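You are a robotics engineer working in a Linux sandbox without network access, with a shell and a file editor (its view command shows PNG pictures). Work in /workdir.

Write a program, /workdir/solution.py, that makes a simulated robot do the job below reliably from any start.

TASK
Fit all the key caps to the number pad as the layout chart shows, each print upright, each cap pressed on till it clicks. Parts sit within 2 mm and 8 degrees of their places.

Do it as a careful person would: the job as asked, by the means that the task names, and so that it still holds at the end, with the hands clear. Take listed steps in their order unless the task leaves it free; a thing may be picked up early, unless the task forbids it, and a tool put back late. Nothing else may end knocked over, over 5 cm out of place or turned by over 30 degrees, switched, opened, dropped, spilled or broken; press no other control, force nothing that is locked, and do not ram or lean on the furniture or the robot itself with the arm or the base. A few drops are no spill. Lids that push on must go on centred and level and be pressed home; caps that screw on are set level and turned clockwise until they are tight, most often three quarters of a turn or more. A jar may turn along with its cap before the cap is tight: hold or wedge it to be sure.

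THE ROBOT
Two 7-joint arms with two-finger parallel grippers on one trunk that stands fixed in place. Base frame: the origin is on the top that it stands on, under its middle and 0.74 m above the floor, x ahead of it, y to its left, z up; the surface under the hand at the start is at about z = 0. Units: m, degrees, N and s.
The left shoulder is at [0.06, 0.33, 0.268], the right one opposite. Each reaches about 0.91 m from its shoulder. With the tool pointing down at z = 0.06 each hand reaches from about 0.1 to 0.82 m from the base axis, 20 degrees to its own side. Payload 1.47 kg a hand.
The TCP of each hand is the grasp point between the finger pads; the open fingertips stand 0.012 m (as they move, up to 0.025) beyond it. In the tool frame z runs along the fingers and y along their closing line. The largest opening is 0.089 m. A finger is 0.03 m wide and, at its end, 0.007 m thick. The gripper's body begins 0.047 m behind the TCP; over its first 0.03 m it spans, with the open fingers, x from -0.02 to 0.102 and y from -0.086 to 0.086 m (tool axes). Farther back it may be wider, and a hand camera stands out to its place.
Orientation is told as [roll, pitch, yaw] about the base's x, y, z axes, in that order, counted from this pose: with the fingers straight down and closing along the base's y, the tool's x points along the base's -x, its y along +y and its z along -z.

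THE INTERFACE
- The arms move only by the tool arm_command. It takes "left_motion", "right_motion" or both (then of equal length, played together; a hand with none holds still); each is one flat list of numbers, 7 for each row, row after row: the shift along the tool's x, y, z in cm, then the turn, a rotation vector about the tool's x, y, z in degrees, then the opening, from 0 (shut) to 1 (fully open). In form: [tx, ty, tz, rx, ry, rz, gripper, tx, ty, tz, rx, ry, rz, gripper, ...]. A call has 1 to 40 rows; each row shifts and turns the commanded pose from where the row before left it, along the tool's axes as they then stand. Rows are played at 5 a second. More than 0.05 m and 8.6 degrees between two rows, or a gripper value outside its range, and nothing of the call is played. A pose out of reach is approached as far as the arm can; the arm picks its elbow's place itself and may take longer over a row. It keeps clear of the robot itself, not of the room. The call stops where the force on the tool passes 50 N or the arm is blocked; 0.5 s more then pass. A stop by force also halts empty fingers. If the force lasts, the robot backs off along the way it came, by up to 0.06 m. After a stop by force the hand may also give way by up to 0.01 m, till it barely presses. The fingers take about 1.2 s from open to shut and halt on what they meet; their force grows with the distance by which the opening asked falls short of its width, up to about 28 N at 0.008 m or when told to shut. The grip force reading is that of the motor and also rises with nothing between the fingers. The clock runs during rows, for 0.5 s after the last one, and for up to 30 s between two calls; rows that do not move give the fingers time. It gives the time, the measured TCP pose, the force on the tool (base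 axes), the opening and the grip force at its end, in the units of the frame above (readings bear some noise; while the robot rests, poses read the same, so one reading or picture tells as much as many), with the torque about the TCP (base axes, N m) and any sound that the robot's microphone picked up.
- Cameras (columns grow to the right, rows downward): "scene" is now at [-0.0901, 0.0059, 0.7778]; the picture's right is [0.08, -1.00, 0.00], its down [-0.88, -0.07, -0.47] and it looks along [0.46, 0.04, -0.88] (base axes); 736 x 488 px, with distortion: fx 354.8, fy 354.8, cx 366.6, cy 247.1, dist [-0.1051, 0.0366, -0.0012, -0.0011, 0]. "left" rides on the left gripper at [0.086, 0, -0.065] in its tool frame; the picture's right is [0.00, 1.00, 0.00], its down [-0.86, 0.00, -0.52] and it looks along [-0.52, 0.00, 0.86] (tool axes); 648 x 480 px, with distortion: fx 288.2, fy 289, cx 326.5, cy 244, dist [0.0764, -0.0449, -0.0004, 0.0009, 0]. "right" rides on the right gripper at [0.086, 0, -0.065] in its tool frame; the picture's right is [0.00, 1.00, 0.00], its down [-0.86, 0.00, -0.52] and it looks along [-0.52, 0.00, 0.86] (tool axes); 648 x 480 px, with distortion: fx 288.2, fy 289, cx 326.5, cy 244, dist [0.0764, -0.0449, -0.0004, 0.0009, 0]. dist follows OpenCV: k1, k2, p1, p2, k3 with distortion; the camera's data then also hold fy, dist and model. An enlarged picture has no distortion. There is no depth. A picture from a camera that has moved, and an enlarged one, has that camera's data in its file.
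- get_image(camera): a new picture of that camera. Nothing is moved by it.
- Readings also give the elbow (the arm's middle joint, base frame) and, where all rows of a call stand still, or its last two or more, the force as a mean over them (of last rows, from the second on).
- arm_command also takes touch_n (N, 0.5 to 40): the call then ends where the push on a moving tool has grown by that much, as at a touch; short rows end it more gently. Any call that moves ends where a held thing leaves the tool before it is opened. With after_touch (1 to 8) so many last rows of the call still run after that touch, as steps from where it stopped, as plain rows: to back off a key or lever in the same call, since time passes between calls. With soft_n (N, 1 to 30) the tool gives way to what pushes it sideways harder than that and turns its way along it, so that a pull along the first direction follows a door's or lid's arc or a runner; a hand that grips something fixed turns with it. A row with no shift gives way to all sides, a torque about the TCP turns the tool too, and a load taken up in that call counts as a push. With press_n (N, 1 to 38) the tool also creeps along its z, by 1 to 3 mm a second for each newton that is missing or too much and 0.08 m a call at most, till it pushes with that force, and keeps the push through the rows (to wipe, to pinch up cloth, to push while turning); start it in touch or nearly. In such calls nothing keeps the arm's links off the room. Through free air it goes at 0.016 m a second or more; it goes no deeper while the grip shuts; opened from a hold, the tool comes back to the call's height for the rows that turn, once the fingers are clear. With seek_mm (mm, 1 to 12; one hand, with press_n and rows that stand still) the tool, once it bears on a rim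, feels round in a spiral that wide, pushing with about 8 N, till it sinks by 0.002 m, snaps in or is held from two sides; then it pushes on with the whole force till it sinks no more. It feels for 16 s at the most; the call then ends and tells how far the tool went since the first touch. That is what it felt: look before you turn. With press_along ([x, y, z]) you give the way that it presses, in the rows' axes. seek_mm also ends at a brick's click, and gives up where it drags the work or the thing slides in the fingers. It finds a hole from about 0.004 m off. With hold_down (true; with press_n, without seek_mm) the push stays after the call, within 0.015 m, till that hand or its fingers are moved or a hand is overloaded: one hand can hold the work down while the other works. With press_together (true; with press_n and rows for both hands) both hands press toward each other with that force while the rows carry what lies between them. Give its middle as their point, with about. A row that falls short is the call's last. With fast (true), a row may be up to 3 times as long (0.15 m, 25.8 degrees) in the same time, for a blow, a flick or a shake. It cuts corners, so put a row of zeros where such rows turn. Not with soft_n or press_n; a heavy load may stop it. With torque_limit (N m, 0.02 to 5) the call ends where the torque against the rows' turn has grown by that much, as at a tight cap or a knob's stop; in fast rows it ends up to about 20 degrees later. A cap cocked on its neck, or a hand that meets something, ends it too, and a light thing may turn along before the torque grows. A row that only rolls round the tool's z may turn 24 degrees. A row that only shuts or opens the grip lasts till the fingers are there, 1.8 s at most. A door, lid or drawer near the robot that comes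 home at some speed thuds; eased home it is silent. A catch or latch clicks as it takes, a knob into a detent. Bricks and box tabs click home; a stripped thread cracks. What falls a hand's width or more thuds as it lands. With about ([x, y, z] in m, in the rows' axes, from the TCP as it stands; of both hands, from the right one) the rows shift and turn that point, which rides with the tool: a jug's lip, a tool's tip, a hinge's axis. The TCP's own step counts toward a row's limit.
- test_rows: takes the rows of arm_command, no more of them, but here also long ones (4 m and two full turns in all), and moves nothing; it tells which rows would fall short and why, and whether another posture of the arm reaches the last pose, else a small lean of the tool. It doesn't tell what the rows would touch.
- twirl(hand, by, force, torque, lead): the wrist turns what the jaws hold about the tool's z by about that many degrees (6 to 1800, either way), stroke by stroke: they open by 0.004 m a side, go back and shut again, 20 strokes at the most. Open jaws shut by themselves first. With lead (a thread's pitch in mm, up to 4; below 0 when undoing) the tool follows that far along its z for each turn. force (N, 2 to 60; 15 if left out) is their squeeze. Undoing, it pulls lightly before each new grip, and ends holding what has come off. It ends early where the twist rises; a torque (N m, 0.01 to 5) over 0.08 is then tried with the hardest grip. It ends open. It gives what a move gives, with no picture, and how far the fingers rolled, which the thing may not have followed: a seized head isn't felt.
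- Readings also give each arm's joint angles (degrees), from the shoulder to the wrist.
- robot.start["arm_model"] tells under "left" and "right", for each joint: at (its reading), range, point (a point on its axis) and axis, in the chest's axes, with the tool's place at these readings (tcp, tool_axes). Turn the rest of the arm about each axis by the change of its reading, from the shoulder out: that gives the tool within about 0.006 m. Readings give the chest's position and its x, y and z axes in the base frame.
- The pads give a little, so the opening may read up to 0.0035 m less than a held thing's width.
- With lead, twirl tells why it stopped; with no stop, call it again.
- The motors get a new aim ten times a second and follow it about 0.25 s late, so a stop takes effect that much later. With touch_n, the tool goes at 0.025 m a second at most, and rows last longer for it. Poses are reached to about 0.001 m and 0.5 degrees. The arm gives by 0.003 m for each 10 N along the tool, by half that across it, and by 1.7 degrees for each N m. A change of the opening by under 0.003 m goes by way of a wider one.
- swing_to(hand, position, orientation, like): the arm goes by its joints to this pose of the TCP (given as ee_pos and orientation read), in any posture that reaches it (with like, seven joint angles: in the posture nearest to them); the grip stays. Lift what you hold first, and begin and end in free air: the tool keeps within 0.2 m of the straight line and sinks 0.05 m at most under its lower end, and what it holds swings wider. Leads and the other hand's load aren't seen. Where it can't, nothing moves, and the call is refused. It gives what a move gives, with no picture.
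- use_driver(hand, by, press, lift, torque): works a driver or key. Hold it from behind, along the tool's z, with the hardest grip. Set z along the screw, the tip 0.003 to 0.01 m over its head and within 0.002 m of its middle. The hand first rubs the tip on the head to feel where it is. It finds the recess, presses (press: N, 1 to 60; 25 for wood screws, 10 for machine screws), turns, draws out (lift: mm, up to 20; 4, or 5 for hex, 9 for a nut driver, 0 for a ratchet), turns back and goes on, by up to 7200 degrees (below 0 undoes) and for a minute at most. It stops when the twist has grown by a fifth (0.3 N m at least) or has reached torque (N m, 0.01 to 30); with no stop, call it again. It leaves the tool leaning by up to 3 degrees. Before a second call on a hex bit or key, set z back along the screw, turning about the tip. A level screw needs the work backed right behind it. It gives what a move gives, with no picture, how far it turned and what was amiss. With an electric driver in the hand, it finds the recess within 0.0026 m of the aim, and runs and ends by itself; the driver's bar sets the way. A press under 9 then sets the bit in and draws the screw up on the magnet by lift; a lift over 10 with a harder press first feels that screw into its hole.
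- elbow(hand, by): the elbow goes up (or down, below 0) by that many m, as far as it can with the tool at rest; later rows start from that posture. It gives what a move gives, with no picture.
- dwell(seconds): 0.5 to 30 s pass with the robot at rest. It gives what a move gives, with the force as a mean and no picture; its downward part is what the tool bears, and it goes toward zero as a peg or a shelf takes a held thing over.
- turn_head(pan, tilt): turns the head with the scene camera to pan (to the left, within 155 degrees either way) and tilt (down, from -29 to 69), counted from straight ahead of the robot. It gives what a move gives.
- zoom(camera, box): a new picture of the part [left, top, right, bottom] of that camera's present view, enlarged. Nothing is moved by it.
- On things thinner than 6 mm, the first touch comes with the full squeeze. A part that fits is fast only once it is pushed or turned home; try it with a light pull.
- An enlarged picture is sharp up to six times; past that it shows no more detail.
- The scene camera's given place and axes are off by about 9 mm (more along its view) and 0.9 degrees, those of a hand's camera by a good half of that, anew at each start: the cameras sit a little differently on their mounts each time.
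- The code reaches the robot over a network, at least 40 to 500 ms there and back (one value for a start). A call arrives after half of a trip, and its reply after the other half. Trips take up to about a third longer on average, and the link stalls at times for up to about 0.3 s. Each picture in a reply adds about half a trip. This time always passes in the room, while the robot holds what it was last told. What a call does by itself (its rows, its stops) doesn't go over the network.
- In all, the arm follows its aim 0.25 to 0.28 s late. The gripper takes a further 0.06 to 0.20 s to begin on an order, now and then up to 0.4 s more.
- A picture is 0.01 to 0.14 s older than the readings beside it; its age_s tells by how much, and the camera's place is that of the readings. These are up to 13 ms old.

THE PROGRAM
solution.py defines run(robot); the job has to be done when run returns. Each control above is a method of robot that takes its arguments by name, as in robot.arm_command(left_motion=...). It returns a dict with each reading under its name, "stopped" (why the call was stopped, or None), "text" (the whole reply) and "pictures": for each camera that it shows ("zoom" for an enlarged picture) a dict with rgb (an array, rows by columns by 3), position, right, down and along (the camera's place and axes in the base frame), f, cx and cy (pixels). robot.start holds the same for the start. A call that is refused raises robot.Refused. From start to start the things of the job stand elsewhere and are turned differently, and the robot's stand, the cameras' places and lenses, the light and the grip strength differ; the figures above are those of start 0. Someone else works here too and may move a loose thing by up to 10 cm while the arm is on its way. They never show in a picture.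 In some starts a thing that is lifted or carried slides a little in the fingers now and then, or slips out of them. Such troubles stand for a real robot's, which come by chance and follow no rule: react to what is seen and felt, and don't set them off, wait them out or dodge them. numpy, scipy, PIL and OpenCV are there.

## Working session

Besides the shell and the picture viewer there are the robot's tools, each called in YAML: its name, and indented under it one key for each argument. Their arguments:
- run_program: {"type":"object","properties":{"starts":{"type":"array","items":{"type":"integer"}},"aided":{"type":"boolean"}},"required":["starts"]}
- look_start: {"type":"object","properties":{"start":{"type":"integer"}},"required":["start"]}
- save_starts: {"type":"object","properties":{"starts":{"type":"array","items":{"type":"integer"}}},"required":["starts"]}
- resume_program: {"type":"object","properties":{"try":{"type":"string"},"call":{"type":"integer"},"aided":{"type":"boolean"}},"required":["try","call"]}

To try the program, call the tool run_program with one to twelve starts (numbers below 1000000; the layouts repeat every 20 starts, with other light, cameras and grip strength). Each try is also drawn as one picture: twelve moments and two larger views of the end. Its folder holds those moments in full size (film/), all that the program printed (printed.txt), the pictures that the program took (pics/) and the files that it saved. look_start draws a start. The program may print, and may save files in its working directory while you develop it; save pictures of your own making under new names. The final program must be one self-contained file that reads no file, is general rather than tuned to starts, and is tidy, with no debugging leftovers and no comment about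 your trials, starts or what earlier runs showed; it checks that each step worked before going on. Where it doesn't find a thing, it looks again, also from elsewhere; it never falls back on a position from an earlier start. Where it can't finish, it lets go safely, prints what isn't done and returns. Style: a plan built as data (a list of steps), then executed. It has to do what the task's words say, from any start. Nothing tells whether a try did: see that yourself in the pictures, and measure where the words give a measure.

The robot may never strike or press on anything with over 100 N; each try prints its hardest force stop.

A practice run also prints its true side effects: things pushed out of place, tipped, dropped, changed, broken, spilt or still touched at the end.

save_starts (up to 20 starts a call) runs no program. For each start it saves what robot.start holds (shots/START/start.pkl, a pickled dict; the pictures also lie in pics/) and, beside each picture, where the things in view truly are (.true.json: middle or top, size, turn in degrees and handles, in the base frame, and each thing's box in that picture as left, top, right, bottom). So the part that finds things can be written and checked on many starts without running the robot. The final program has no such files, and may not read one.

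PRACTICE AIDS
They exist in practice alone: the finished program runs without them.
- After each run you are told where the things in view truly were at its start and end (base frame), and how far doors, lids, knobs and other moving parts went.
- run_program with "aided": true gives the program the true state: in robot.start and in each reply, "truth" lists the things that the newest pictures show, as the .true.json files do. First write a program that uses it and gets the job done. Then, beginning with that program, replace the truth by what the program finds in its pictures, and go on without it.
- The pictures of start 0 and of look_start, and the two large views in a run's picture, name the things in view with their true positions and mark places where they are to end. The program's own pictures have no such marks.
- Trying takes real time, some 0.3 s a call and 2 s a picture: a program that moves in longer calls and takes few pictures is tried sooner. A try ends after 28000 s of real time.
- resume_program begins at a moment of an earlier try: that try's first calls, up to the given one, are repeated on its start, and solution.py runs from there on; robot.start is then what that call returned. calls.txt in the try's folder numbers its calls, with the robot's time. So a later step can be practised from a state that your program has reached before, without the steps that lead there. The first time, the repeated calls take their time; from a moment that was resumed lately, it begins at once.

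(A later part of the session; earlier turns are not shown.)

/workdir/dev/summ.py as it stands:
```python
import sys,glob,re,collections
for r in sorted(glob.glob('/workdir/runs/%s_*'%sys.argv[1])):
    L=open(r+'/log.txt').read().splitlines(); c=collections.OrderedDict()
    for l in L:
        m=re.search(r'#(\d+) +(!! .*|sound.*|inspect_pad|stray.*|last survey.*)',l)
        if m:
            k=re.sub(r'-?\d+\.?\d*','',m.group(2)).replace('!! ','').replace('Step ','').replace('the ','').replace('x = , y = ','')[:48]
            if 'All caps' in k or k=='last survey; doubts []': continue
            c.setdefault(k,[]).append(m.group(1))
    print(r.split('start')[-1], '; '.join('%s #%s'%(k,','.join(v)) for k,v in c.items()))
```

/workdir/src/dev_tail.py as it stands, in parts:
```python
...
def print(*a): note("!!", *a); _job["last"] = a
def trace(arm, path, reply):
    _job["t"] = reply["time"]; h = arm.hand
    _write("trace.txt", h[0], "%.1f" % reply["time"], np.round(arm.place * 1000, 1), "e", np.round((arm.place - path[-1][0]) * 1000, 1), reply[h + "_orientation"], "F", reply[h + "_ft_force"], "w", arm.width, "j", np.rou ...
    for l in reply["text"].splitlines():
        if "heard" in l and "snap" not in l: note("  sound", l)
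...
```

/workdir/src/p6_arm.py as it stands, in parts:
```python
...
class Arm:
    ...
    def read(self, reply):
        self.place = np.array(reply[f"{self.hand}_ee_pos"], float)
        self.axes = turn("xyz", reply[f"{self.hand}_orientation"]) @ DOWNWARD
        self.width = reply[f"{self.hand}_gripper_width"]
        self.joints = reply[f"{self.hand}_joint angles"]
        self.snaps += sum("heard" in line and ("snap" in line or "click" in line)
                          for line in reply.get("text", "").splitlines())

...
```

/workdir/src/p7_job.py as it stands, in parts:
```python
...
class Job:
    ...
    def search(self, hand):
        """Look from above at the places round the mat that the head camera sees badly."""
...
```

```bash
cd /workdir; sed -n 262,426p src/p7_job.py
```

```text
        """The middle of what a key should show: its print if it is fitted, or else its stem."""
        return self.pad.stems(SEATED_FOOT + CAP_HEIGHT if key in self.fitted else STEM_RED + MM)[key]

    def looks_right(self, view, key):
        if key not in self.fitted:
            return self.stem_shows(view, key)
        cap = self.pad.cap(key)
        return self.chart.match(view, cap, key, cap.print_up, slack=0.2) > 0.6

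    def clear_over(self, place):
        """The point above a place where the hand can turn freely, also beside the chart."""
        lack = 0.11 - self.chart.distance(np.r_[place[:2], TRAVEL_HEIGHT + 0.047])
        return np.r_[place[:2], max(place[2], TRAVEL_HEIGHT + np.clip(lack / max(self.chart.normal[2], 0.3), 0, 0.15))]

    def stage_for(self, place):
        """The nearest point over a place that also leaves room beside the arms' feet."""
        for shoulder in SHOULDERS.values():
            place = away_from(shoulder, TURNING_ROOM, place)
        return self.clear_over(place)

    def way_up(self, place, axes):
        """The poses that lead from a pose to one in which the hand can turn freely."""
        poses = [(place, axes)]
        for point in (self.clear_over(place), self.stage_for(place)):
            if length(point - poses[-1][0]) > 3 * MM:
                poses.append((point, axes))
        if axes[2, 2] > -0.8:
            poses.append((poses[-1][0], tool_axes(tool_yaw(axes))))
        return poses

    def way_out(self, arm):
        return [(*pose, arm.opening) for pose in self.way_up(*arm.aim)[1:]]

    def route(self, arm, place, axes, opening):
        """Up, across with the fingers pointing down, and down to a pose."""
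        way_in = [(*pose, opening) for pose in self.way_up(place, axes)[::-1]]
        if length(place[:2] - arm.aim[0][:2]) < 0.04 and np.trace(axes.T @ arm.aim[1]) > 2.93:
            return [(self.clear_over(place), axes, opening)] * int(length(place[:2] - arm.aim[0][:2]) > 0.02) + way_in[-1:]
        return self.way_out(arm) + way_in

    def square_axes(self, axes, pitch=0):
        """The tool's axes, square with the pad, that lie nearest to the given ones."""
        return tool_axes(self.pad.yaw + 90 * round((tool_yaw(axes) - self.pad.yaw) / 90), pitch)

    def seat_axes(self, cap, axes):
        """The tool's axes that turn a cap, held with the given axes, upright for the pad."""
        return self.square_axes(turn("z", self.pad.yaw - heading(cap.axes @ cap.print_up)) @ axes)

    def close_look(self, arm, point, yaws):
        """A picture from just above a point, at the first of the yaws that the hand can take."""
        for (pitch, back), yaw in product(((0, 0), (15, 0), (-15, 0.02), (30, 0), (45, 0), (-25, 0.06), (60, 0)), yaws):
            axes = tool_axes(yaw, pitch)
            place = self.clear_over(point + axes @ [back, 0, -0.08])
            if self.chart.distance(place + hand_points(FULL_OPENING) @ axes.T).min() < 0.01:
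                continue
            path = self.route(arm, place, axes, FULL_OPENING)
            if arm.reaches(path):
                arm.follow(path + path[-1:])
                arm.wait_for_fingers()
                view = arm.camera.look(point + box_points([-0.04, 0.04], [-0.052, 0.052], [0]) @ tool_axes(yaw).T)
                keep("look", view, seen=point, fitted=sorted(self.fitted))  #DEV
                return view
        raise Skip(f"the {arm.hand} hand can't look at {spot_name(point)}")

    def first_look(self, arm, cap):
        """A close picture along a cap's sides, its long ones if it can be; from another side at each visit."""
        def effort(quarter):
            goal = cap.place, tool_axes(yaw + 90 * quarter)
            return arm.swing(arm.aim, goal) + 360 * (cap.shape is OBLONG and quarter % 2)

        if abs(arm.joints[2]) > 50:
            arm.park()
        yaw = heading(cap.axes[:, 0 if cap.shape is OBLONG else np.abs(cap.axes[2, :2]).argmin()])
        quarters = np.roll(sorted(range(4), key=effort), -self.visits_to(cap.place))
        self.visits.append(cap.place)
        return self.close_look(arm, cap.place, yaw + 90 * quarters)

    def second_look(self, arm, point):
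        """A close picture from another side than the last one."""
        yaw = tool_yaw(arm.axes)
        yaws = sorted([yaw + 80, yaw - 80], key=lambda yaw: abs(arm.twist(point, tool_axes(yaw)) - 180))
        return self.close_look(arm, point, yaws + [yaw + 50, yaw - 50, yaw + 150])

    def rests_on_stem(self, view, key):
        """Whether a view shows a key's cap lying square on its stem."""
        seat = self.pad.cap(key, LOOSE_FOOT)
        seen = EdgeFit([view], seat.place, 3 * MM, self.fitted_caps()).refine(seat, (2, 2, 0.3, 2, 2, 5))
        read = self.chart.read([view], seen)
        note("  on stem", (seen.place - seat.place)[:2] * 1000, "tilt %.1f yaw %.1f score %.2f" % (seen.tilt(), wrap(heading(seen.axes @ seen.print_up) - self.pad.yaw), seen.score), "key", key, read and read.key, self.chart.last)  #DEV
        return (read is not None and read.key == key and seen.score > 0.3 and seen.tilt() < 8
                and length(seen.place - seat.place) < 2 * MM
                and abs(wrap(heading(read.axes @ read.print_up) - self.pad.yaw)) < 8)

    # ------------------------------------------------------------ finding one cap

    def inspect(self, hand, seen):
        """Measure a cap on the mat or the table from close by, and plan what to do with it."""
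        arm, chart = self.arms[hand], self.chart
        if len(self.fitted) == len(KEYS):
            return []
        note("inspect", hand, seen.place * 1000, "tilt %.0f score %.2f" % (seen.tilt(), seen.score), "again", self.visits_to(seen.place))  #DEV
        view = self.first_look(arm, seen)
        about = [cap for cap in self.table.loose_caps(view, seen.place[:2], np.full(2, 0.045)) if cap.score > 0.25]
        cap = max(about, key=lambda cap: cap.score - length(cap.place - seen.place) / (20 * MM), default=None)
        if cap is None or length((cap.place - seen.place)[:2]) > 25 * MM:
            raise Skip(f"no cap lies at {spot_name(seen.place)} now")
        about = [other for other in about if length(other.place - cap.place) > (13 if other.score > 0.6 else 33) * MM]
        table = replace(self.table, mat=mat_as_seen(view, self.table.mat, cap.place))
        read = cap.score > 0.6 and cap.tilt() < 5 and chart.read([view], cap)
        note("  first", cap.place * 1000, "tilt %.0f score %.2f" % (cap.tilt(), cap.score), "key", read and read.key, chart.last, "others", np.array([o.score for o in about]))  #DEV
        if not read or read.key in self.fitted or table.mat.outside(cap.place) > 0:
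            views = [view, self.second_look(arm, cap.place)]
            cap = table.any_cap(views, cap.place)
            note("  two views", cap.place * 1000, "tilt %.0f score %.2f" % (cap.tilt(), cap.score))  #DEV
            if cap.score < 0.5:
                raise Skip(f"no cap can be made out at {spot_name(seen.place)}")
            read = cap.tilt() < 12 and chart.read(views, cap)
        return self.plan_grip(hand, table, read or cap, about)

    def inspect_pad(self, hand, point):
        """Find out from close by what is amiss at a place on the pad, and plan what to do about it."""
        arm, views = self.arms[hand], []
        note("inspect_pad", hand, point * 1000, "again", self.visits_to(point))  #DEV
        near = [key for key, stem in enumerate(self.pad.stems()) if length((stem - point)[:2]) < 16 * MM]
        for _ in range(2):
            square = Cap(SQUARE, point, turn("z", self.pad.yaw))
            views.append(self.second_look(arm, point) if views else self.first_look(arm, square))
            for key in set(near) - self.fitted:
                if self.failed_presses[key] < 2 and self.rests_on_stem(views[-1], key):
                    return [("press", hand, key)]
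        landmarks = [(view, self.landmark(key)) for view in views for key in range(len(KEYS))
                     if view.holds(self.landmark(key), 30) and self.looks_right(view, key)]
        cap = self.table.stray_cap(views, point, self.fitted_caps(), landmarks)
        note("  stray", cap and (cap.place * 1000, round(cap.tilt()), round(cap.score, 2)))  #DEV
        if cap is None or cap.score < 0.5:
            raise Skip(f"no loose cap can be made out on the pad at {spot_name(point)}")
        read = cap.tilt() < 12 and self.chart.read(views, cap)
        return self.plan_grip(hand, self.table, read or cap, [])

    def plan_grip(self, hand, table, cap, about):
        """The steps that take a cap to its stem, or else to a better rest on the mat."""
        if cap.key in self.fitted:
            print(f"A second cap reads as {key_name(cap.key)}.")
            cap = replace(cap, key=None)
        upright = cap.tilt() < 5 and not table.on_pad(cap.place)
        if self.moves > (1 if upright and cap.key is None else 5):
            raise Skip(f"the cap at {spot_name(cap.place)} can't be made ready")
        grasp = self.choose_grasp(self.arms[hand], table, cap, about)
        self.loose = [other for other in self.loose if length(other.place - cap.place) > 15 * MM]
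        if grasp.pitch_down is not None:
            return [("pick", hand, cap, grasp), ("put_down", hand, grasp.pitch_down)]
        return [("pick", hand, cap, grasp), ("carry", hand), ("seat", hand), ("check_seat", hand, cap.key),
                ("press", hand, cap.key)]

    def choose_grasp(self, arm, table, cap, about):
        """The cheapest grip that the arm can reach."""
        def cost(grasp):
            pose = grasp.place, grasp.axes
            total = grasp.cost + arm.swing(arm.aim, pose) / 200 + max(0.0, 0.18 - arm.span(*pose)) / 0.01
            total += 4 * sum(np.trace(axes.T @ grasp.axes) > 2.9 and length(place - grasp.place) < 6 * MM
                             for place, axes in self.tried)
            if grasp.pitch_down is None:
                seat = self.pad.cap(cap.key).place, self.seat_axes(cap, grasp.axes)
                fingers = seat[0] + finger_points(15 * MM, 20 * MM) @ seat[1].T
                total += arm.swing(pose, seat) / 200 + 20 * (not arm.can_take(*seat))
```

```bash
cd /workdir; cat src/p6_arm.py src/p5_grasp.py
```

```text
# ---------------------------------------------------------------- the robot

class Setback(Exception):
    """A step's check failed; the work goes on from a new look at the table."""


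class Slip(Setback):
    """The cap has left the fingers."""


class Skip(Exception):
    """A cap has to be left for now; the plan goes on with the next one."""


class Camera:
    """One of the robot's cameras, with what is known of its mounting error."""

    def __init__(self, robot, name, pose):
        self.robot, self.name, self.pose = robot, name, pose
        self.lens = robot.start["pictures"][name]
        self.size = np.array(self.lens["rgb"].shape[1::-1])
        self.error = np.zeros(6)

    def zoom(self, box):
        """An enlarged picture, with the camera where it is meant to be mounted."""
        picture = self.robot.zoom(camera=self.name, box=[float(edge) for edge in box])["pictures"]["zoom"]
        ZOOMS.append(self.name)  #DEV
        centre = np.array([picture["cx"], picture["cy"]])
        return View(picture["rgb"], picture["f"], centre, *self.pose(picture))

    def look(self, points=None):
        """A picture that just holds the given points, or the whole view."""
        low, high = np.zeros(2), self.size
        if points is not None:
            whole = View(None, self.lens["f"], np.array([self.lens["cx"], self.lens["cy"]]), *self.pose(None))
            at = whole.moved(self.error).pixels(np.reshape(points, (-1, 3)))
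            half = self.size * np.clip(1.05 * (np.ptp(at, axis=0) / self.size).max(), 1 / 6, 1) / 2
            middle = np.clip((at.min(0) + at.max(0)) / 2, half, self.size - half)
            low, high = middle - half, middle + half
        return self.zoom(np.r_[low, high]).moved(self.error)


class Head(Camera):
    def __init__(self, robot):
        super().__init__(robot, "scene", self.mount)
        self.mounted = None

    def mount(self, picture):
        if picture is not None:
            self.mounted = np.array(picture["position"]), np.array([picture[way] for way in ("right", "down", "along")]).T
        return self.mounted


class Arm:
    """Moves one hand to poses in the base frame, making up for its sag."""
    TWIST = (22, 338)       # the wrist's range, counted from the direction in which the arm reaches
    SPAN = (0.15, 0.64)     # the elbow's range, as the distance from shoulder to wrist
    ROW_SHIFT, ROW_TURN = 0.045, 8.0

    def __init__(self, robot, hand):
        self.robot, self.hand = robot, hand
        self.side = 1 if hand == "left" else -1
        self.camera = Camera(robot, hand, self.camera_pose)
        self.snaps = 0
        self.read(robot.start)
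        self.aim, self.opening = (self.place, self.axes), FULL_OPENING

    def read(self, reply):
        self.place = np.array(reply[f"{self.hand}_ee_pos"], float)
        self.axes = turn("xyz", reply[f"{self.hand}_orientation"]) @ DOWNWARD
        self.width = reply[f"{self.hand}_gripper_width"]
        self.joints = reply[f"{self.hand}_joint angles"]
        self.snaps += sum("heard" in line and ("snap" in line or "click" in line)
                          for line in reply.get("text", "").splitlines())

    def camera_pose(self, _picture):
        mounted = turn("y", -CAMERA_LEAN) @ turn("z", 90)
        return self.place + self.axes @ CAMERA_PLACE, self.axes @ mounted

    def bearing(self, place):
        return heading(place[:2] - SHOULDERS[self.hand])

    def twist(self, place, axes):
        return self.side * (tool_yaw(axes) - self.bearing(place)) % 360

    def span(self, place, axes):
        """About how far the wrist is from the shoulder in a pose."""
        apart = (np.r_[SHOULDERS[self.hand], SHOULDER_HEIGHT] - place) @ axes + WRIST_BEHIND * UP
        return np.hypot(length(apart[:2]) - WRIST_ASIDE, apart[2])

    def can_take(self, place, axes):
        """Whether a pose is worth testing."""
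        return self.TWIST[0] < self.twist(place, axes) < self.TWIST[1] and self.SPAN[0] < self.span(place, axes) < self.SPAN[1]

    def line(self, start, goal, count):
        """Places along a line that bends round the shoulder where it would pass too close."""
        shoulder = SHOULDERS[self.hand]
        radius = min(TURNING_ROOM, length(start[:2] - shoulder), length(goal[:2] - shoulder))
        return np.array([away_from(shoulder, radius, place) for place in np.linspace(start, goal, count + 1)])

    def rows(self, path, shift):
        """The rows along a path of (place, axes, opening); the wrist turns the way that its range allows."""
        rows, (place, axes) = [], self.aim
        for goal, goal_axes, opening in path:
            yaws = [self.bearing(p) + self.side * self.twist(p, a) for p, a in ((place, axes), (goal, goal_axes))]
            lean, goal_lean = (turn("z", -yaw) @ a for yaw, a in zip(yaws, (axes, goal_axes)))
            leaning = Rotation.from_matrix(lean.T @ goal_lean).as_rotvec()
            swing = yaws[1] - yaws[0]
            count = int(np.ceil(max(20 * length(np.diff(self.line(place, goal, 20), axis=0)).max() / shift, 0.1,
                                    (abs(swing) + np.degrees(length(leaning))) / self.ROW_TURN)))
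            for share, step in zip(np.arange(1, count + 1) / count, np.diff(self.line(place, goal, count), axis=0)):
                turned = turn("z", yaws[0] + share * swing) @ lean @ Rotation.from_rotvec(share * leaning).as_matrix()
                rows.append([*(100 * step @ axes), *Rotation.from_matrix(axes.T @ turned).as_rotvec(degrees=True),
                             min(1.0, opening / FULL_OPENING)])
                axes = turned
            place = goal
        return np.array(rows).round(4)

    def reaches(self, path, anyhow=False):
        """Whether the arm can follow a path, by the robot's own test; unless anyhow, to a pose that it can well take."""
        if not anyhow and not (self.can_take(*path[-1][:2]) and all(clear_of_pedestals(*pose) for pose in path[-2:])):
            return False
        rows = self.rows(path, self.ROW_SHIFT)
        while len(rows) > 40:
            rows = np.array([joined(*pair) for pair in zip(rows[:-1:2], rows[1::2])] + list(rows[len(rows) // 2 * 2:]))
        reply = self.robot.test_rows(**{f"{self.hand}_motion": rows.ravel().tolist()})
        if "every row is in reach" not in reply["text"]: note("  test", reply["text"][:150])  #DEV
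        return "every row is in reach" in reply["text"]

    def follow(self, path, shift=ROW_SHIFT, touch=None):
        """Follow a path; with a force given, stop at a touch and tell whether there was one."""
        rows, options = self.rows(path, shift), {"touch_n": touch} if touch else {}
        for first in range(0, len(rows), 40):
            part = rows[first:first + 40]
            reply = self.robot.arm_command(**{f"{self.hand}_motion": part.ravel().tolist()}, **options)
            self.read(reply)
            self.opening = part[-1, 6] * FULL_OPENING
            trace(self, path, reply)  #DEV
            trouble = reply["stopped"] or ("out of reach" in reply["text"] and "out of reach")
            if trouble:
                self.aim = self.place, self.axes
                if touch and "as was asked" in trouble:
                    return True
                if "left the tool" in trouble:
                    raise Slip("the cap slipped out of the fingers")
                raise Setback(f"the {self.hand} arm stopped: {trouble}")
        place, axes, _ = path[-1]
        askew = Rotation.from_matrix(axes.T @ self.axes).as_rotvec()
        self.aim = place + 0.6 * (self.place - place), axes @ Rotation.from_rotvec(0.6 * askew).as_matrix()
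        if length(self.place - place) > 12 * MM or length(askew) > 0.1:
            self.aim = self.place, self.axes
            raise Setback(f"the {self.hand} hand is not where it was sent")
        return False

    def settle(self, place, axes, tolerance, touch=None):
        """Close in on a pose till it is met within a tolerance along each of the tool's axes."""
        for _ in range(6):
            if np.all(np.abs((self.place - place) @ axes) <= tolerance):
                break
            if self.follow([(place, axes, self.opening)], touch=touch):
                return True
        return False

    def grip(self, opening):
        """Move the fingers alone."""
        self.follow([(*self.aim, opening)] * 2)

    def wait_for_fingers(self):
        for _ in range(3):
            if abs(self.width - self.opening) > 1.5 * MM:
                self.grip(self.opening)

    def swing(self, start, goal):
        """How far the wrist turns between two poses."""
        return abs(self.twist(*goal) - self.twist(*start))

    def park(self):
        """Swing to the side, with the elbow out of the head camera's way."""
        place = np.array([0.33, 0.44 * self.side, 0.30])
        reply = self.robot.swing_to(hand=self.hand, position=place.tolist(), orientation=[0, 0, 120 * self.side],
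                                    like=[38, -54, -39, 136, -30, 91, -48])
        self.read(reply)
        trace(self, [(place, tool_axes(120 * self.side), 0)], reply)  #DEV
        self.aim = self.place, self.axes


def away_from(middle, radius, place):
    """A place, moved outward on its level if it lies within a circle."""
    offset = place[:2] - middle
    return np.r_[middle + offset * max(1, radius / length(offset)), place[2]]


def clear_of_pedestals(place, axes, opening):
    """Whether the gripper stays off both pedestals; the robot's own test leaves out the opening."""
    body = box_points([-0.02, 0, 0.02], np.linspace(-1, 1, 9) * (0.042 + opening / 2), [-0.03, -0.077])
    return all(length((place + body @ axes.T)[:, :2] - middle).min() > ARM_FOOT for middle in SHOULDERS.values())


def joined(first, second):
    """One row that does what two rows do in turn."""
    turns = Rotation.from_rotvec([first[3:6], second[3:6]], degrees=True)
    return np.r_[first[:3] + turns[0].apply(second[:3]), (turns[0] * turns[1]).as_rotvec(degrees=True), second[6]]


# ---------------------------------------------------------------- choosing a grip

DOWNWARD = np.diag([-1.0, 1.0, -1.0])
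GRIP_DEPTH = 3.6 * MM       # shallow, so that the fingertips stay above the neighbours on the pad
FINGER_EDGE = 14 * MM       # from the middle of a fingertip to its edge
PAD_REACH = 13 * MM         # half the width of a finger that can be trusted to bear


def tool_axes(yaw, pitch=0.0):
    """The fingers pointing down; a pitch above 0 swings the camera's side up."""
    return turn("z", yaw) @ DOWNWARD @ turn("y", pitch)


def tool_yaw(axes):
    return heading(axes[:, 1]) - 90


def fingertip(width):
    """How far the fingertips stand beyond the TCP at an opening."""
    return np.sqrt((55 * MM) ** 2 - (width / 2 - 9 * MM) ** 2) - 29.7 * MM


def box_points(xs, ys, zs):
    return np.array(list(product(xs, ys, zs)))


def finger_points(shut, wide):
    """Points on both fingers, from the middle of their tips, as they shut from a wider opening."""
    xs = np.linspace(-15, 15, 13) * MM
    tips = box_points(xs, np.linspace(shut / 2, wide / 2 + 7 * MM, 5), [0])
    flanks = np.vstack([box_points(xs, [shut / 2, wide / 2 + 7 * MM + z / 8], [-z]) for z in np.arange(4, 30, 5) * MM])
    one = np.vstack([tips, flanks])
    return np.vstack([one, one * [1, -1, 1]])


def hand_points(width):
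    """Points round the gripper's body, its camera and the wrist, in the tool's frame."""
    span = np.linspace(-1, 1, 5)
    knuckles = max(0.05, 0.042 + width / 2)
    return np.vstack([box_points([-0.016, 0.016], span * (0.025 + width / 2), [-0.02]),
                      box_points([-0.02, 0.02], span * knuckles, [-0.047]),
                      box_points([0.045, 0.07, 0.102], [-0.025, 0, 0.025], [-0.047, -0.085]),
                      box_points(span * 0.04, span * 0.055, [-0.085]),
                      box_points([-0.06, 0.06], [-0.06, 0.06], [-0.17, -0.28])])


def clearance(points, obstacles):
    return min([points[:, 2].min()] + [obstacle.distance(points).min() for obstacle in obstacles])


@dataclass
class Grasp:
    place: np.ndarray
    axes: np.ndarray
    width: float
    opening: float
    pitch_down: float       # the tool's pitch for putting the cap down on the mat; None if it can go on the pad
    cost: float

    def above(self):
        return self.place - 0.03 * self.axes[:, 2]


def landing(held, fingers):
    """The best pitch for letting go of a cap held thus in the tool's frame, and what it costs."""
    options = []
    for pitch in range(-20, 61, 5):
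        up = tool_axes(0, pitch)[2]
        downness = held.shape.normals @ held.axes.T @ -up
        face = downness.argmax()
        askew = np.degrees(np.arccos(min(1.0, downness[face])))
        on_end = held.shape is OBLONG and face in (1, 3)
        turns_left = {UNDERSIDE: 0, TOP: 2}.get(face, 3 if on_end else 1)
        drop = max(0.0, (held.corners() @ up).min() - (fingers @ up).min() + MM)
        options.append((10 * turns_left + (askew / 14) ** 2 + 0.4 * drop / MM + abs(pitch) / 100, pitch))
    return min(options)


@dataclass
class Care:
    """What is asked of a grip."""
    depths: tuple           # of the fingertips below the cap's highest point
    bearing: float          # the least area of the cap's side under a finger
    room: float             # the least clearance of the fingers
    slope: float            # the most by which the closing line may rise


ROOMY = Care((GRIP_DEPTH, 6 * MM, 9 * MM), 22 * MM ** 2, 0.8 * MM, 0.5)
TIGHT = Care(tuple(np.array([1.2, 2, 2.8, 4.5, 7]) * MM), 5 * MM ** 2, -0.3 * MM, 0.72)


def upright_tools(cap, slope):
    """Each of the cap's axes that the fingers can close along, with the tool's most upright axes for it."""
    for axis, sign in product(range(3), (1, -1)):
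        closing = sign * cap.axes[:, axis]
        if abs(closing[2]) < 0.1:
            closing = np.r_[closing[:2], 0] / length(closing[:2])
        if abs(closing[2]) < slope:
            down = closing * closing[2] - UP
            yield axis, np.c_[np.cross(closing, down / length(down)), closing, down / length(down)]


def grasps(cap, near, far, care):
    """The best ways to take a cap; the fingers must miss what is near, the hand what is far too."""
    found = []
    u, v = (w.ravel() for w in np.meshgrid(*[np.linspace(-0.975, 0.975, 40)] * 2))
    for (axis, upright), pitch in product(upright_tools(cap, care.slope), (0, -20, -10, 15, 30, 45, 60)):
        sizes = np.delete(np.r_[cap.shape.half - CAP_TAPER / 2, CAP_HEIGHT / 2], axis)
        width, axes = np.ptp(cap.shape.corners[:, axis]), upright @ turn("y", pitch)
        local = cap.seen_from(cap.place, axes)
        side, highest = local.world(np.insert(np.c_[u, v] * sizes, axis, 0, axis=1)), local.corners()[:, 2].min()
        alike = []
        for shift, depth in product(np.arange(-21, 22, 3) * MM, care.depths):
            tip = np.array([shift, 0, highest + depth])
            bearing = 4 * np.prod(sizes) * np.mean((np.abs(side[:, 0] - shift) < PAD_REACH) & (side[:, 2] < tip[2]))
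            if bearing < care.bearing:
                continue
            for slack in (3.5 * MM, 1.2 * MM):
                fingers = finger_points(width - 2 * MM, width + 2 * slack)
                room = clearance(cap.place + (tip + fingers) @ axes.T, near)
                if room > 2 * MM:
                    break
            place = cap.place + axes @ (tip - UP * fingertip(width))
            if room < care.room or clearance(place + hand_points(width + 2 * slack) @ axes.T, near + far) < 8 * MM:
                continue
            cost = (2 * max(0.0, 2.5 - room / MM) + (slack < 2 * MM) + abs(pitch) / 20 + abs(shift) / MM / 8
                    + max(0.0, 70 - bearing / MM ** 2) / 10 + 4 * max(0.0, ROOMY.bearing / bearing - 1))
            ready = (cap.key is not None and cap.tilt() < 5 and pitch == 0 and depth == GRIP_DEPTH
                     and abs(shift) < 7 * MM and width < 3 * SHORT)
            extra, pitch_down = (-10, None) if ready else landing(replace(local, place=-tip), fingers)
            alike.append(Grasp(place, axes, width, width + 2 * slack, pitch_down, cost + extra))
        found += sorted(alike, key=lambda grasp: grasp.cost)[:3]
    return found
```

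```bash
cd /workdir; python dev/summ.py 020; for s in 302 315; do ls runs/020_start$s; grep -n -i -E "force|stop" runs/020_start$s/printed.txt | head; grep -n -i "stopped" runs/020_start$s/calls.txt | cut -c1-250 | head; done; head -c 1500 runs/020_start302/calls.txt
```

```text
300 pick: fingers shut to  mm, not on cap's  mm. #48; seat: cap slipped out of fingers. #161; seat: dropped on purpose. #276,346,462,550,755,883; inspect_pad #288,327,364,373,562,610,767,895,901; stray (array([,   ,   ]), , ) #294; pick: cap slipped out of fingers. #315; stray (array([,  ,  ]), , ) #333,370,907; inspect_pad: no loose cap can be made out on pad #333,370,616,901,907; stray (array([ , ,  ]), , ) #379; carry: cap has moved in fingers. #442; carry: cap slipped out of fingers. #525; stray (array([ ,  ,  ]), , ) #568; stray (array([,  ,   ]), , ) #616; stray (array([, ,  ]), , ) #773,901; put_down: cap slipped out of fingers. #825
302 pick: fingers shut to  mm, not on cap's  mm. #179,491,563,585,690,721,750,778,806,834,862,1110,1166,1223; carry: cap slipped out of fingers. #271,425,1060; seat: dropped on purpose. #350,385,463,668; inspect_pad #362,397,443,481,509,553,575,597,680,702,711,739,768,796,824,852,880,886,1038,1044,1072,1099,1128,1155,1184,1211; stray (array([,  ,  ]), , ) #368,403,449,487,515,559,581,603,686,708,745,774,830,858,892,1044,1050,1078,1105,1190,1217; inspect_pad: left hand finds no grip on cap at . #368,708,1044,1050; inspect_pad: right hand finds no grip on cap at  #449,603,886,892; let_go: cap slipped out of fingers. #586,691,722,779,807,835,863,1111,1167,1224; stray (array([,   ,  ]), , ) #717; stray (array([,  ,   ]), , ) #802,886; A second cap reads as key in row , column  #858; carry: stem of key in row , column  doesn't show #931,947,964,982,1001,1017; inspect: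 cap at  can't be made ready. #1027; pick: fingers met something on their way to a ca #1081,1137,1193; stray (array([ ,  ,  ]), , ) #1134,1161; Not fitted: key in row , column ; key in row , c #1226
310 pick: fingers shut to  mm, not on cap's  mm. #94,364,428,456,484,638,667; seat: dropped on purpose. #267,340,400; inspect_pad #352,376,418,446,474,502,538,544,550,556,562,589,595,601,607,616,622,628,656; stray (array([, ,  ]), , ) #358,424,452,480,508,544,568,595,613,622,628,634; let_go: cap slipped out of fingers. #365,429,457,485; stray (array([, ,   ]), , ) #382,601,607; inspect_pad: left hand finds no grip on cap at . #382; pick: cap slipped out of fingers. #520; inspect_pad: no loose cap can be made out on pad #544,550,556,562,595,601,607,613,622,628; stray (array([ , ,  ]), , ) #550,662; stray (array([,  ,  ]), , ) #556,562; pick: fingers met something on their way to a ca #571; last survey; doubts [array([, ,   ]), array([, , #673; The pad doesn't look as it should at . #673,673,673,673,673,673,673,673,673,673,673,673; Not fitted: key in row , column ; key in row , c #673
315 pick: fingers shut to  mm, not on cap's  mm. #91,768,1186,1214; seat: dropped on purpose. #285,374,412,472; inspect_pad #297,318,386,424,484,757,780,786,913,1048,1176,1204; press: cap on key in row , column  stands  mm pr #306; stray (array([,  ,  ]), , ) #324,392,430,786,919,1054,1182,1210; inspect_pad: left hand finds no grip on cap at . #392,490,786,1054; inspect_pad: right hand finds no grip on cap at  #430,919; stray (array([,  ,   ]), , ) #490; carry: stem of key in row , column  doesn't show #656,676,696,716,736,804,821,837,855,1082,1102; inspect: cap at  can't be made ready. #746,896,1020,1159; stray (array([  ,  ,  ]), , ) #763; stray (array([,   ,   ]), , ) #792; inspect_pad: no loose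 cap can be made out on pad #792; pick: fingers met something on their way to a ca #1030; Not fitted: key in row , column ; key in row , c #1220
317 pick: fingers shut to  mm, not on cap's  mm. #74; carry: cap has moved in fingers. #211,500,807; seat: dropped on purpose. #325,414,460,562,599,697,897; inspect_pad #337,472,574,611,715,909; stray (array([, ,  ]), , ) #343,617,721,915; stray (array([,  ,  ]), , ) #478; pick: fingers met something on their way to a ca #646,668; inspect_pad: no loose cap can be made out on pad #721; seat: right hand is not where it was sent. #735; put_down: right hand is not where it was sent. #737
318 seat: dropped on purpose. #287,403; inspect_pad #415,439,511,534,563,569,673,690,718,746,755,795,804,835,867,895,930; stray (array([,  ,  ]), , ) #421,445,517,540,569,679,696,724,752,761,841,873,901,936; pick: fingers shut to  mm, not on cap's  mm. #427,499,522,545,700,728,817,849,877; inspect_pad: right hand finds no grip on cap at  #445,679,936; let_go: cap slipped out of fingers. #523,729,850,878; inspect_pad: left hand finds no grip on cap at . #569,752,901; stray (array([,   ,  ]), , ) #575,810; inspect_pad: no loose cap can be made out on pad #575,761,801; inspect: no cap lies at  now. #584,602,778,948,966; stray (array([ ,   ,   ]), , ) #801; inspect: right arm stopped: stopped in row  (rig #912; last survey; doubts [array([,  ,   ])] #971; The pad doesn't look as it should at . #971; Not fitted: key in row , column  #971
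calls.txt
film
film.png
kept.pkl
log.txt
pics
printed.txt
solution.py
states
trace.txt
calls.txt
film
film.png
kept.pkl
log.txt
pics
printed.txt
solution.py
states
trace.txt
1 3.0 s swing_to
2 5.7 s swing_to
3 7.0 s turn_head
4 7.2 s zoom
5 7.5 s zoom
6 8.2 s zoom
7 8.5 s zoom
8 8.9 s test_rows
9 11.8 s arm_command
10 12.0 s zoom
11 12.4 s test_rows
12 16.3 s arm_command
13 16.5 s zoom
14 16.9 s test_rows
15 22.4 s arm_command
16 22.6 s zoom
17 23.0 s test_rows
18 24.3 s arm_command
19 27.4 s swing_to
20 27.6 s test_rows
21 30.9 s arm_command
22 31.1 s zoom
23 31.5 s test_rows
24 35.4 s arm_command
25 35.6 s zoom
26 35.9 s test_rows
27 41.5 s arm_command
28 41.7 s zoom
29 42.1 s test_rows
30 43.4 s arm_command
31 46.6 s swing_to
32 46.9 s zoom
33 47.3 s zoom
34 47.7 s zoom
35 50.8 s zoom
36 51.2 s zoom
37 52.0 s zoom
38 53.4 s zoom
39 54.0 s zoom
40 55.5 s zoom
41 56.8 s zoom
42 58.1 s test_rows
43 61.3 s arm_command
44 61.5 s zoom
45 62.9 s test_rows
46 64.4 s arm_command
47 66.4 s arm_command
48 68.1 s arm_command
49 69.2 s arm_command
50 71.8 s arm_command
51 72.0 s zoom
52 73.6 s arm_command
53 74.5 s arm_command
54 75.9 s arm_command
55 76.8 s arm_command
56 77.8 s arm_command
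57 79.9 s arm_command
58 82.0 s arm_command
59 83.2 s arm_command
60 83.4 s zoom
61 85.0 s arm_command
62 86.5 s arm_command
63 88.9 s arm_command
64 89.8 s arm_command
65 90.0 s test_rows
66 93.3 s arm_command
67 93.5 s zoom
68 95.1 s test_rows
69 96.6 s arm_command
70 97.7 s arm_command
71 99.7 s arm_command
72 100.6 s arm_command
73 102.3 s arm_command
74 103.4 s arm_command
75 106.8 s arm_command
76 107.0 s zoom
77 108.3 s arm_command
78 109.6 s arm_command
79 112.
```

```bash
cd /workdir; cat src/dev_tail.py; for s in 300 302 310 315 317 318; do echo == $s; grep -n -E "stopped in|by force|N\b.*stop" runs/020_start$s/trace.txt | grep -v "as was asked" | cut -c1-330 | head -6; done
```

```text
import builtins, pickle, time
np.set_printoptions(suppress=True, linewidth=200, precision=2)
ZOOMS, KEPT, _files, _job = [], [], {}, {}
def _write(name, *a):
    if name not in _files: _files[name] = open(name, "w")
    _files[name].write(" ".join(str(x) for x in a) + "\n"); _files[name].flush()
def note(*a): _write("log.txt", "%4.0f #%d" % (_job.get("t", 0), _job["robot"].n), *a); _write("trace.txt", *a)
def print(*a): note("!!", *a); _job["last"] = a
def trace(arm, path, reply):
    _job["t"] = reply["time"]; h = arm.hand
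    _write("trace.txt", h[0], "%.1f" % reply["time"], np.round(arm.place * 1000, 1), "e", np.round((arm.place - path[-1][0]) * 1000, 1), reply[h + "_orientation"], "F", reply[h + "_ft_force"], "w", arm.width, "j", np.round(arm.joints).astype(int), (reply["stopped"] or "")[:60], [l[:90] for l in reply["text"].splitlines() if "heard" in l or "reach" in l or "left the" in l] or "")
    for l in reply["text"].splitlines():
        if "heard" in l and "snap" not in l: note("  sound", l)
def keep(tag, view, **more):
    KEPT.append(dict(tag=tag, n=len(ZOOMS) - 1, t=_job.get("t", 0), view=(view.f, view.centre, view.place, view.axes), **more))
    pickle.dump(KEPT, open("kept.pkl", "wb"))
Chart.last = ""
RESUME = None
class dev_robot:
    def __init__(s, robot):
        s.r, s.n, s.start, s.Refused = robot, 0, robot.start, robot.Refused
        if RESUME:
            s.n = int(RESUME.split("_")[-1][:-4]); s.start = dict(robot.start, pictures={k: dict(rgb=np.zeros((2, 2, 3))) for k in ("scene", "left", "right")})
    def __getattr__(s, name):
        def call(**k):
            s.n += 1
            return getattr(s.r, name)(**k)
        return call
import os, hashlib
class _P(pickle.Pickler):
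    def persistent_id(s, o):
        if isinstance(o, type) and globals().get(o.__name__) is o: return ("g", o.__name__)
        if isinstance(o, Shape): return ("g", "SQUARE" if o is SQUARE else "OBLONG")
        if isinstance(o, dev_robot): return ("r", 0)
        if isinstance(o, np.ndarray) and o.nbytes > 5000:
            p = os.path.abspath("states/" + hashlib.md5(o.tobytes()).hexdigest() + ".npy")
            if not os.path.exists(p): np.save(p, o)
            return ("a", p)
class _U(pickle.Unpickler):
    def persistent_load(s, p): return globals()[p[1]] if p[0] == "g" else _job["robot"] if p[0] == "r" else np.load(p[1])
def dev_start(job): _job["c0"] = time.time(); _job["robot"] = job.robot; os.makedirs("states", exist_ok=True)
def dev_step(job, plan):
    if RESUME and not _job.get("resumed"):
        _job["resumed"] = True
        old, plan[:] = _U(open(RESUME, "rb")).load(); job.__dict__.update(old.__dict__)
        dev_resumed(job, plan)
    if plan[0][0] in ("inspect", "inspect_pad", "survey", "press", "put_down", "seat", "carry"):
        p = "states/%s_%d.pkl" % (plan[0][0], job.robot.n); _P(open(p, "wb")).dump((job, plan)); _write("trace.txt", p)
def dev_resumed(job, plan): pass
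def dev_end(): note("end, real %.0f s, cpu %.0f" % (time.time() - _job["c0"], time.process_time())); builtins.print(*_job["last"])
== 300
58:l 111.6 [344.6  28.3  73.8] e [-0.3 -0.2 -0.3] [0.3, 0.1, -90.0] F [1.0, 0.2, 1.5] w 0.0002 j [ 67   5 -20 140   3  35 135] stopped in row 4 (left hand): the force on the tool changed  
59:l 113.8 [345.7  28.1  72.3] e [ 0.8 -0.4  8.3] [-0.2, 0.0, -89.6] F [0.4, 0.4, 0.5] w 0.0002 j [ 66   6 -20 140   4  35 134] stopped in row 8 (left hand): the force on the tool changed  ['heard: snap']
78:l 130.2 [326.3   9.3  73.4] e [ 0.4 -0.1  4. ] [-0.1, 0.1, -89.8] F [-0.3, -0.5, 0.0] w 0.0152 j [ 64   6 -14 139   2  36 139] stopped in row 4 (left hand): the force on the tool changed  
86:l 138.8 [326.4   8.7  72.4] e [ 0.5 -0.7  8.4] [-0.1, -0.2, -89.8] F [-0.5, 0.7, 1.5] w 0.0 j [ 63   6 -13 139   2  35 139] stopped in row 10 (left hand): the force on the tool changed ['heard: snap']
104:l 158.4 [364.1  -9.2  70.2] e [-0.   0.3  1. ] [0.3, 0.1, 90.1] F [0.5, -0.6, 0.3] w 0.0152 j [ 67  13 -19 131   7  37 -47] stopped in row 6 (left hand): the force on the tool changed  
113:l 167.9 [364.6 -10.1  72.6] e [ 0.5 -0.6  8.6] [0.0, -0.1, 90.2] F [0.2, -0.1, 1.1] w 0.0004 j [ 66  12 -18 131   6  38 -46] stopped in row 11 (left hand): the force on the tool changed ['heard: snap']
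== 302
37:l 79.9 [326.3  59.   71.6] e [ 0.6 -0.4  1.3] [0.0, 0.4, 0.0] F [-0.7, 1.2, -0.4] w 0.0149 j [  91    0  -45  147    0   34 -134] stopped in row 6 (left hand): the force on the tool changed  
45:l 88.9 [326.6  59.2  72.5] e [ 0.8 -0.2  8.5] [-0.1, 0.1, -0.4] F [-0.6, -0.9, 1.6] w 0.0003 j [  89   -1  -44  147   -1   34 -134] stopped in row 8 (left hand): the force on the tool changed  ['heard: snap']
65:l 112.0 [355.2  21.7  70.8] e [0.5 0.4 1.3] [-0.1, 0.3, 0.0] F [0.5, -0.5, 0.8] w 0.0151 j [  85   10  -39  137   10   36 -142] stopped in row 7 (left hand): the force on the tool changed  
74:l 121.5 [354.5  21.3  72.6] e [0.2 0.  8.6] [0.0, 0.0, 0.0] F [-0.5, 0.9, 1.5] w 0.0 j [  84    9  -37  137    9   36 -140] stopped in row 9 (left hand): the force on the tool changed  ['heard: snap']
90:l 142.7 [395.6 183.7  45.7] e [ 0.5 -0.5  6. ] [-0.1, 15.1, 156.5] F [-0.3, 0.1, 1.1] w 0.0166 j [ 134    5 -103  162   29    5  -21] stopped in row 10 (left hand): the force on the tool changed 
122:l 179.2 [316.2  19.8  72.5] e [-0.  -1.5  8.5] [0.0, 0.3, 0.1] F [0.6, 1.5, 1.6] w 0.0 j [ 156  -12 -107  142  -19   36 -116] stopped in row 7 (left hand): the force on the tool changed  ['heard: snap']
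== 310
38:l 83.6 [382.9 -59.6  71. ] e [-0.2  0.1  1. ] [0.0, -0.2, 90.3] F [0.0, -0.7, -0.3] w 0.0147 j [ 82  23 -33 119  18  43 -52] stopped in row 6 (left hand): the force on the tool changed  
46:l 93.3 [384.1 -59.3  72.3] e [ 1.  -0.1  8.3] [0.0, -0.2, 90.3] F [-0.5, -0.2, 1.2] w 0.0 j [ 80  23 -31 119  17  43 -51] stopped in row 11 (left hand): the force on the tool changed ['heard: snap']
65:l 113.5 [344.1 -40.8  71.2] e [-0.2 -0.4  1.6] [0.0, 0.1, -179.4] F [-0.2, 0.8, -0.1] w 0.0154 j [ 80  15 -27 128  11  38  45] stopped in row 6 (left hand): the force on the tool changed  
74:l 123.7 [345.4 -43.   72.2] e [ 0.5 -2.6  8.2] [0.2, 0.0, -179.6] F [0.4, 1.1, 0.8] w 0.0002 j [ 78  15 -26 128  11  39  45] stopped in row 9 (left hand): the force on the tool changed  ['heard: snap']
109:l 173.7 [382.3 -78.1  73.3] e [0.1 0.2 3.5] [0.1, 0.0, 0.0] F [-0.5, 0.0, 0.8] w 0.0152 j [  71   23  -20  116   11   43 -136] stopped in row 6 (left hand): the force on the tool changed  
118:l 183.7 [382.8 -77.9  72.4] e [-0.4  0.4  8.4] [-0.1, 0.0, 0.4] F [-0.9, -0.8, 1.2] w 0.0001 j [  69   23  -18  116   10   43 -135] stopped in row 10 (left hand): the force on the tool changed ['heard: snap']
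== 315
32:l 74.5 [323.6 191.2  42.3] e [-2.1 -0.6  5.9] [-0.4, 0.1, 60.1] F [0.2, -0.1, 1.3] w 0.0161 j [ 80 -16 -59 163 -29  28 -72] stopped in row 10 (left hand): the force on the tool changed 
55:l 102.1 [364.   78.4  70.5] e [-0.6 -0.2  1.4] [0.0, -0.1, 0.1] F [1.5, -0.2, 0.1] w 0.0153 j [ 141  -11 -103  144  -19   36 -126] stopped in row 6 (left hand): the force on the tool changed  
63:l 110.9 [364.3  79.   72.4] e [0.2 0.4 8.4] [0.1, 0.1, 0.1] F [-0.6, 0.1, 0.7] w 0.0 j [ 141  -10 -102  143  -17   36 -128] stopped in row 7 (left hand): the force on the tool changed  ['heard: snap']
103:l 169.2 [345.6  60.   73.4] e [0.5 0.1 3.6] [0.0, 0.1, -90.0] F [-0.7, 0.8, 0.4] w 0.0149 j [ 61   2 -17 144   1  34 133] stopped in row 6 (left hand): the force on the tool changed  
110:l 176.1 [344.6  56.9  73.7] e [-0.5 -2.6 -0.4] [0.2, -0.1, -90.0] F [-0.2, 0.4, 1.2] w 0.0 j [ 60   2 -16 144   1  34 133] stopped in row 4 (left hand): the force on the tool changed  
111:l 178.7 [344.   57.3  72.5] e [-1.1 -2.2  8.5] [-0.2, -0.1, -89.5] F [-0.4, 0.8, 1.3] w 0.0 j [ 60   2 -16 144   1  34 133] stopped in row 10 (left hand): the force on the tool changed ['heard: snap']
== 317
39:l 76.2 [344.6 -21.9  70.3] e [-0.1 -0.4  0.9] [0.1, -0.1, 0.1] F [0.5, 0.0, -0.1] w 0.0151 j [  93   15  -42  131   16   38 -141] stopped in row 6 (left hand): the force on the tool changed  
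47:l 84.2 [345.3 -20.7  72.5] e [0.3 0.8 8.5] [-0.1, -0.1, 0.1] F [-0.7, 0.2, 0.9] w 0.0 j [  91   14  -40  132   15   38 -140] stopped in row 8 (left hand): the force on the tool changed  ['heard: snap']
82:l 125.5 [344.6 -41.2  72. ] e [-0.4 -0.9  3.1] [-0.4, 0.0, 90.1] F [-0.4, -0.4, -0.3] w 0.0152 j [106  23 -54 127  28  42 -57] stopped in row 5 (left hand): the force on the tool changed  
90:l 133.9 [345.1 -41.6  72.3] e [ 0.1 -1.   8.3] [0.0, 0.0, 90.1] F [-0.5, 1.0, 1.6] w 0.0 j [105  23 -53 127  27  42 -57] stopped in row 10 (left hand): the force on the tool changed ['heard: snap']
115:l 162.2 [345.1 -59.2  72.1] e [0.  0.6 2.2] [0.1, 0.0, -90.0] F [0.6, -0.6, 0.7] w 0.0154 j [100  23 -47 124  25  43 126] stopped in row 5 (left hand): the force on the tool changed  
124:l 170.4 [344.7 -60.   72.5] e [-0.4 -0.4  8.5] [0.0, 0.1, -89.6] F [-1.0, 0.4, 1.0] w 0.0001 j [ 99  23 -47 124  25  43 127] stopped in row 6 (left hand): the force on the tool changed  ['heard: snap']
== 318
34:l 77.7 [383.3  78.4  70.1] e [-0.1  0.1  0.8] [-0.1, -0.1, -0.4] F [0.2, 0.2, 1.0] w 0.015 j [ 143  -18 -106  140  -29   39 -121] stopped in row 6 (left hand): the force on the tool changed  
41:l 85.0 [382.7  78.9  73.5] e [-0.5  0.6 -0.6] [0.1, 0.1, -0.4] F [-0.4, -0.1, 1.1] w 0.0 j [ 143  -16 -106  140  -25   38 -124] stopped in row 5 (left hand): the force on the tool changed  
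42:l 87.0 [383.2  78.5  72.1] e [0.  0.2 8.1] [0.1, 0.1, -0.4] F [-0.1, -0.1, 1.0] w 0.0 j [ 144  -16 -107  140  -26   38 -123] stopped in row 7 (left hand): the force on the tool changed  ['heard: snap']
64:l 113.3 [382.6  40.3  69.9] e [-0.4  0.1  0.7] [-0.1, 0.0, 89.7] F [-0.2, -0.1, 1.0] w 0.0154 j [103  18 -60 135  25  39 -67] stopped in row 6 (left hand): the force on the tool changed  
72:l 122.5 [383.1  40.3  72.3] e [0.1 0.1 8.3] [0.0, 0.1, 89.7] F [-0.5, 0.3, 1.5] w 0.0002 j [103  17 -61 135  24  39 -66] stopped in row 9 (left hand): the force on the tool changed  ['heard: snap']
93:l 147.3 [345.   78.6  70.6] e [-0.1  0.1  1. ] [-0.1, 0.2, 90.1] F [-0.9, -0.3, 1.6] w 0.0153 j [133  12 -90 146  22  35 -65] stopped in row 6 (left hand): the force on the tool changed  
```

```bash
cd /workdir; for s in 300 302 310 315 317 318; do echo == $s; grep -n -o -E "stopped in row [0-9]+ \([a-z ]+\): .{0,30}" runs/020_start$s/trace.txt | sed -E 's/.*hand\): //' | cut -c1-22| sort | uniq -c; cat runs/020_start$s/printed.txt | tail -3 | cut -c1-300; done; python - <<'E'
import re
for s in (302,315):
    L=open(f'/workdir/runs/020_start{s}/trace.txt').read().splitlines()
    for i,l in enumerate(L):
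        m=re.search(r'F \[(.*?)\]',l)
        if m:
            f=[float(x) for x in m.group(1).split(',')]
            if sum(x*x for x in f)**.5>6: print(s,i,l[:230])
E
```

```text
== 300
     50 the force on the tool 
      8 the held thing left th
All caps are fitted and have clicked home.
== 302
     46 the force on the tool 
     26 the held thing left th
Not fitted: the key in row 2, column 1; the key in row 3, column 2; the key in row 4, column 3; the key in row 5, column 3.
== 310
     27 the force on the tool 
     10 the held thing left th
Not fitted: the key in row 1, column 1; the key in row 1, column 2; the key in row 3, column 1; the key in row 4, column 1; the key in row 4, column 4; the key in row 5, column 1; the key in row 5, column 3.
== 315
     63 the force on the tool 
Not fitted: the key in row 3, column 1; the key in row 4, column 2; the key in row 5, column 3.
== 317
     52 the force on the tool 
All caps are fitted and have clicked home.
== 318
      2 the arm was blocked (a
     45 the force on the tool 
      8 the held thing left th
Not fitted: the key in row 4, column 3.
302 509 l 711.5 [363.1  80.7  72.5] e [0.3 0.3 0.9] [6.0, 0.2, -178.2] F [-0.1, 1.9, 6.5] w 0.0002 j [ 44   0  -6 148   9  29  32]  
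```

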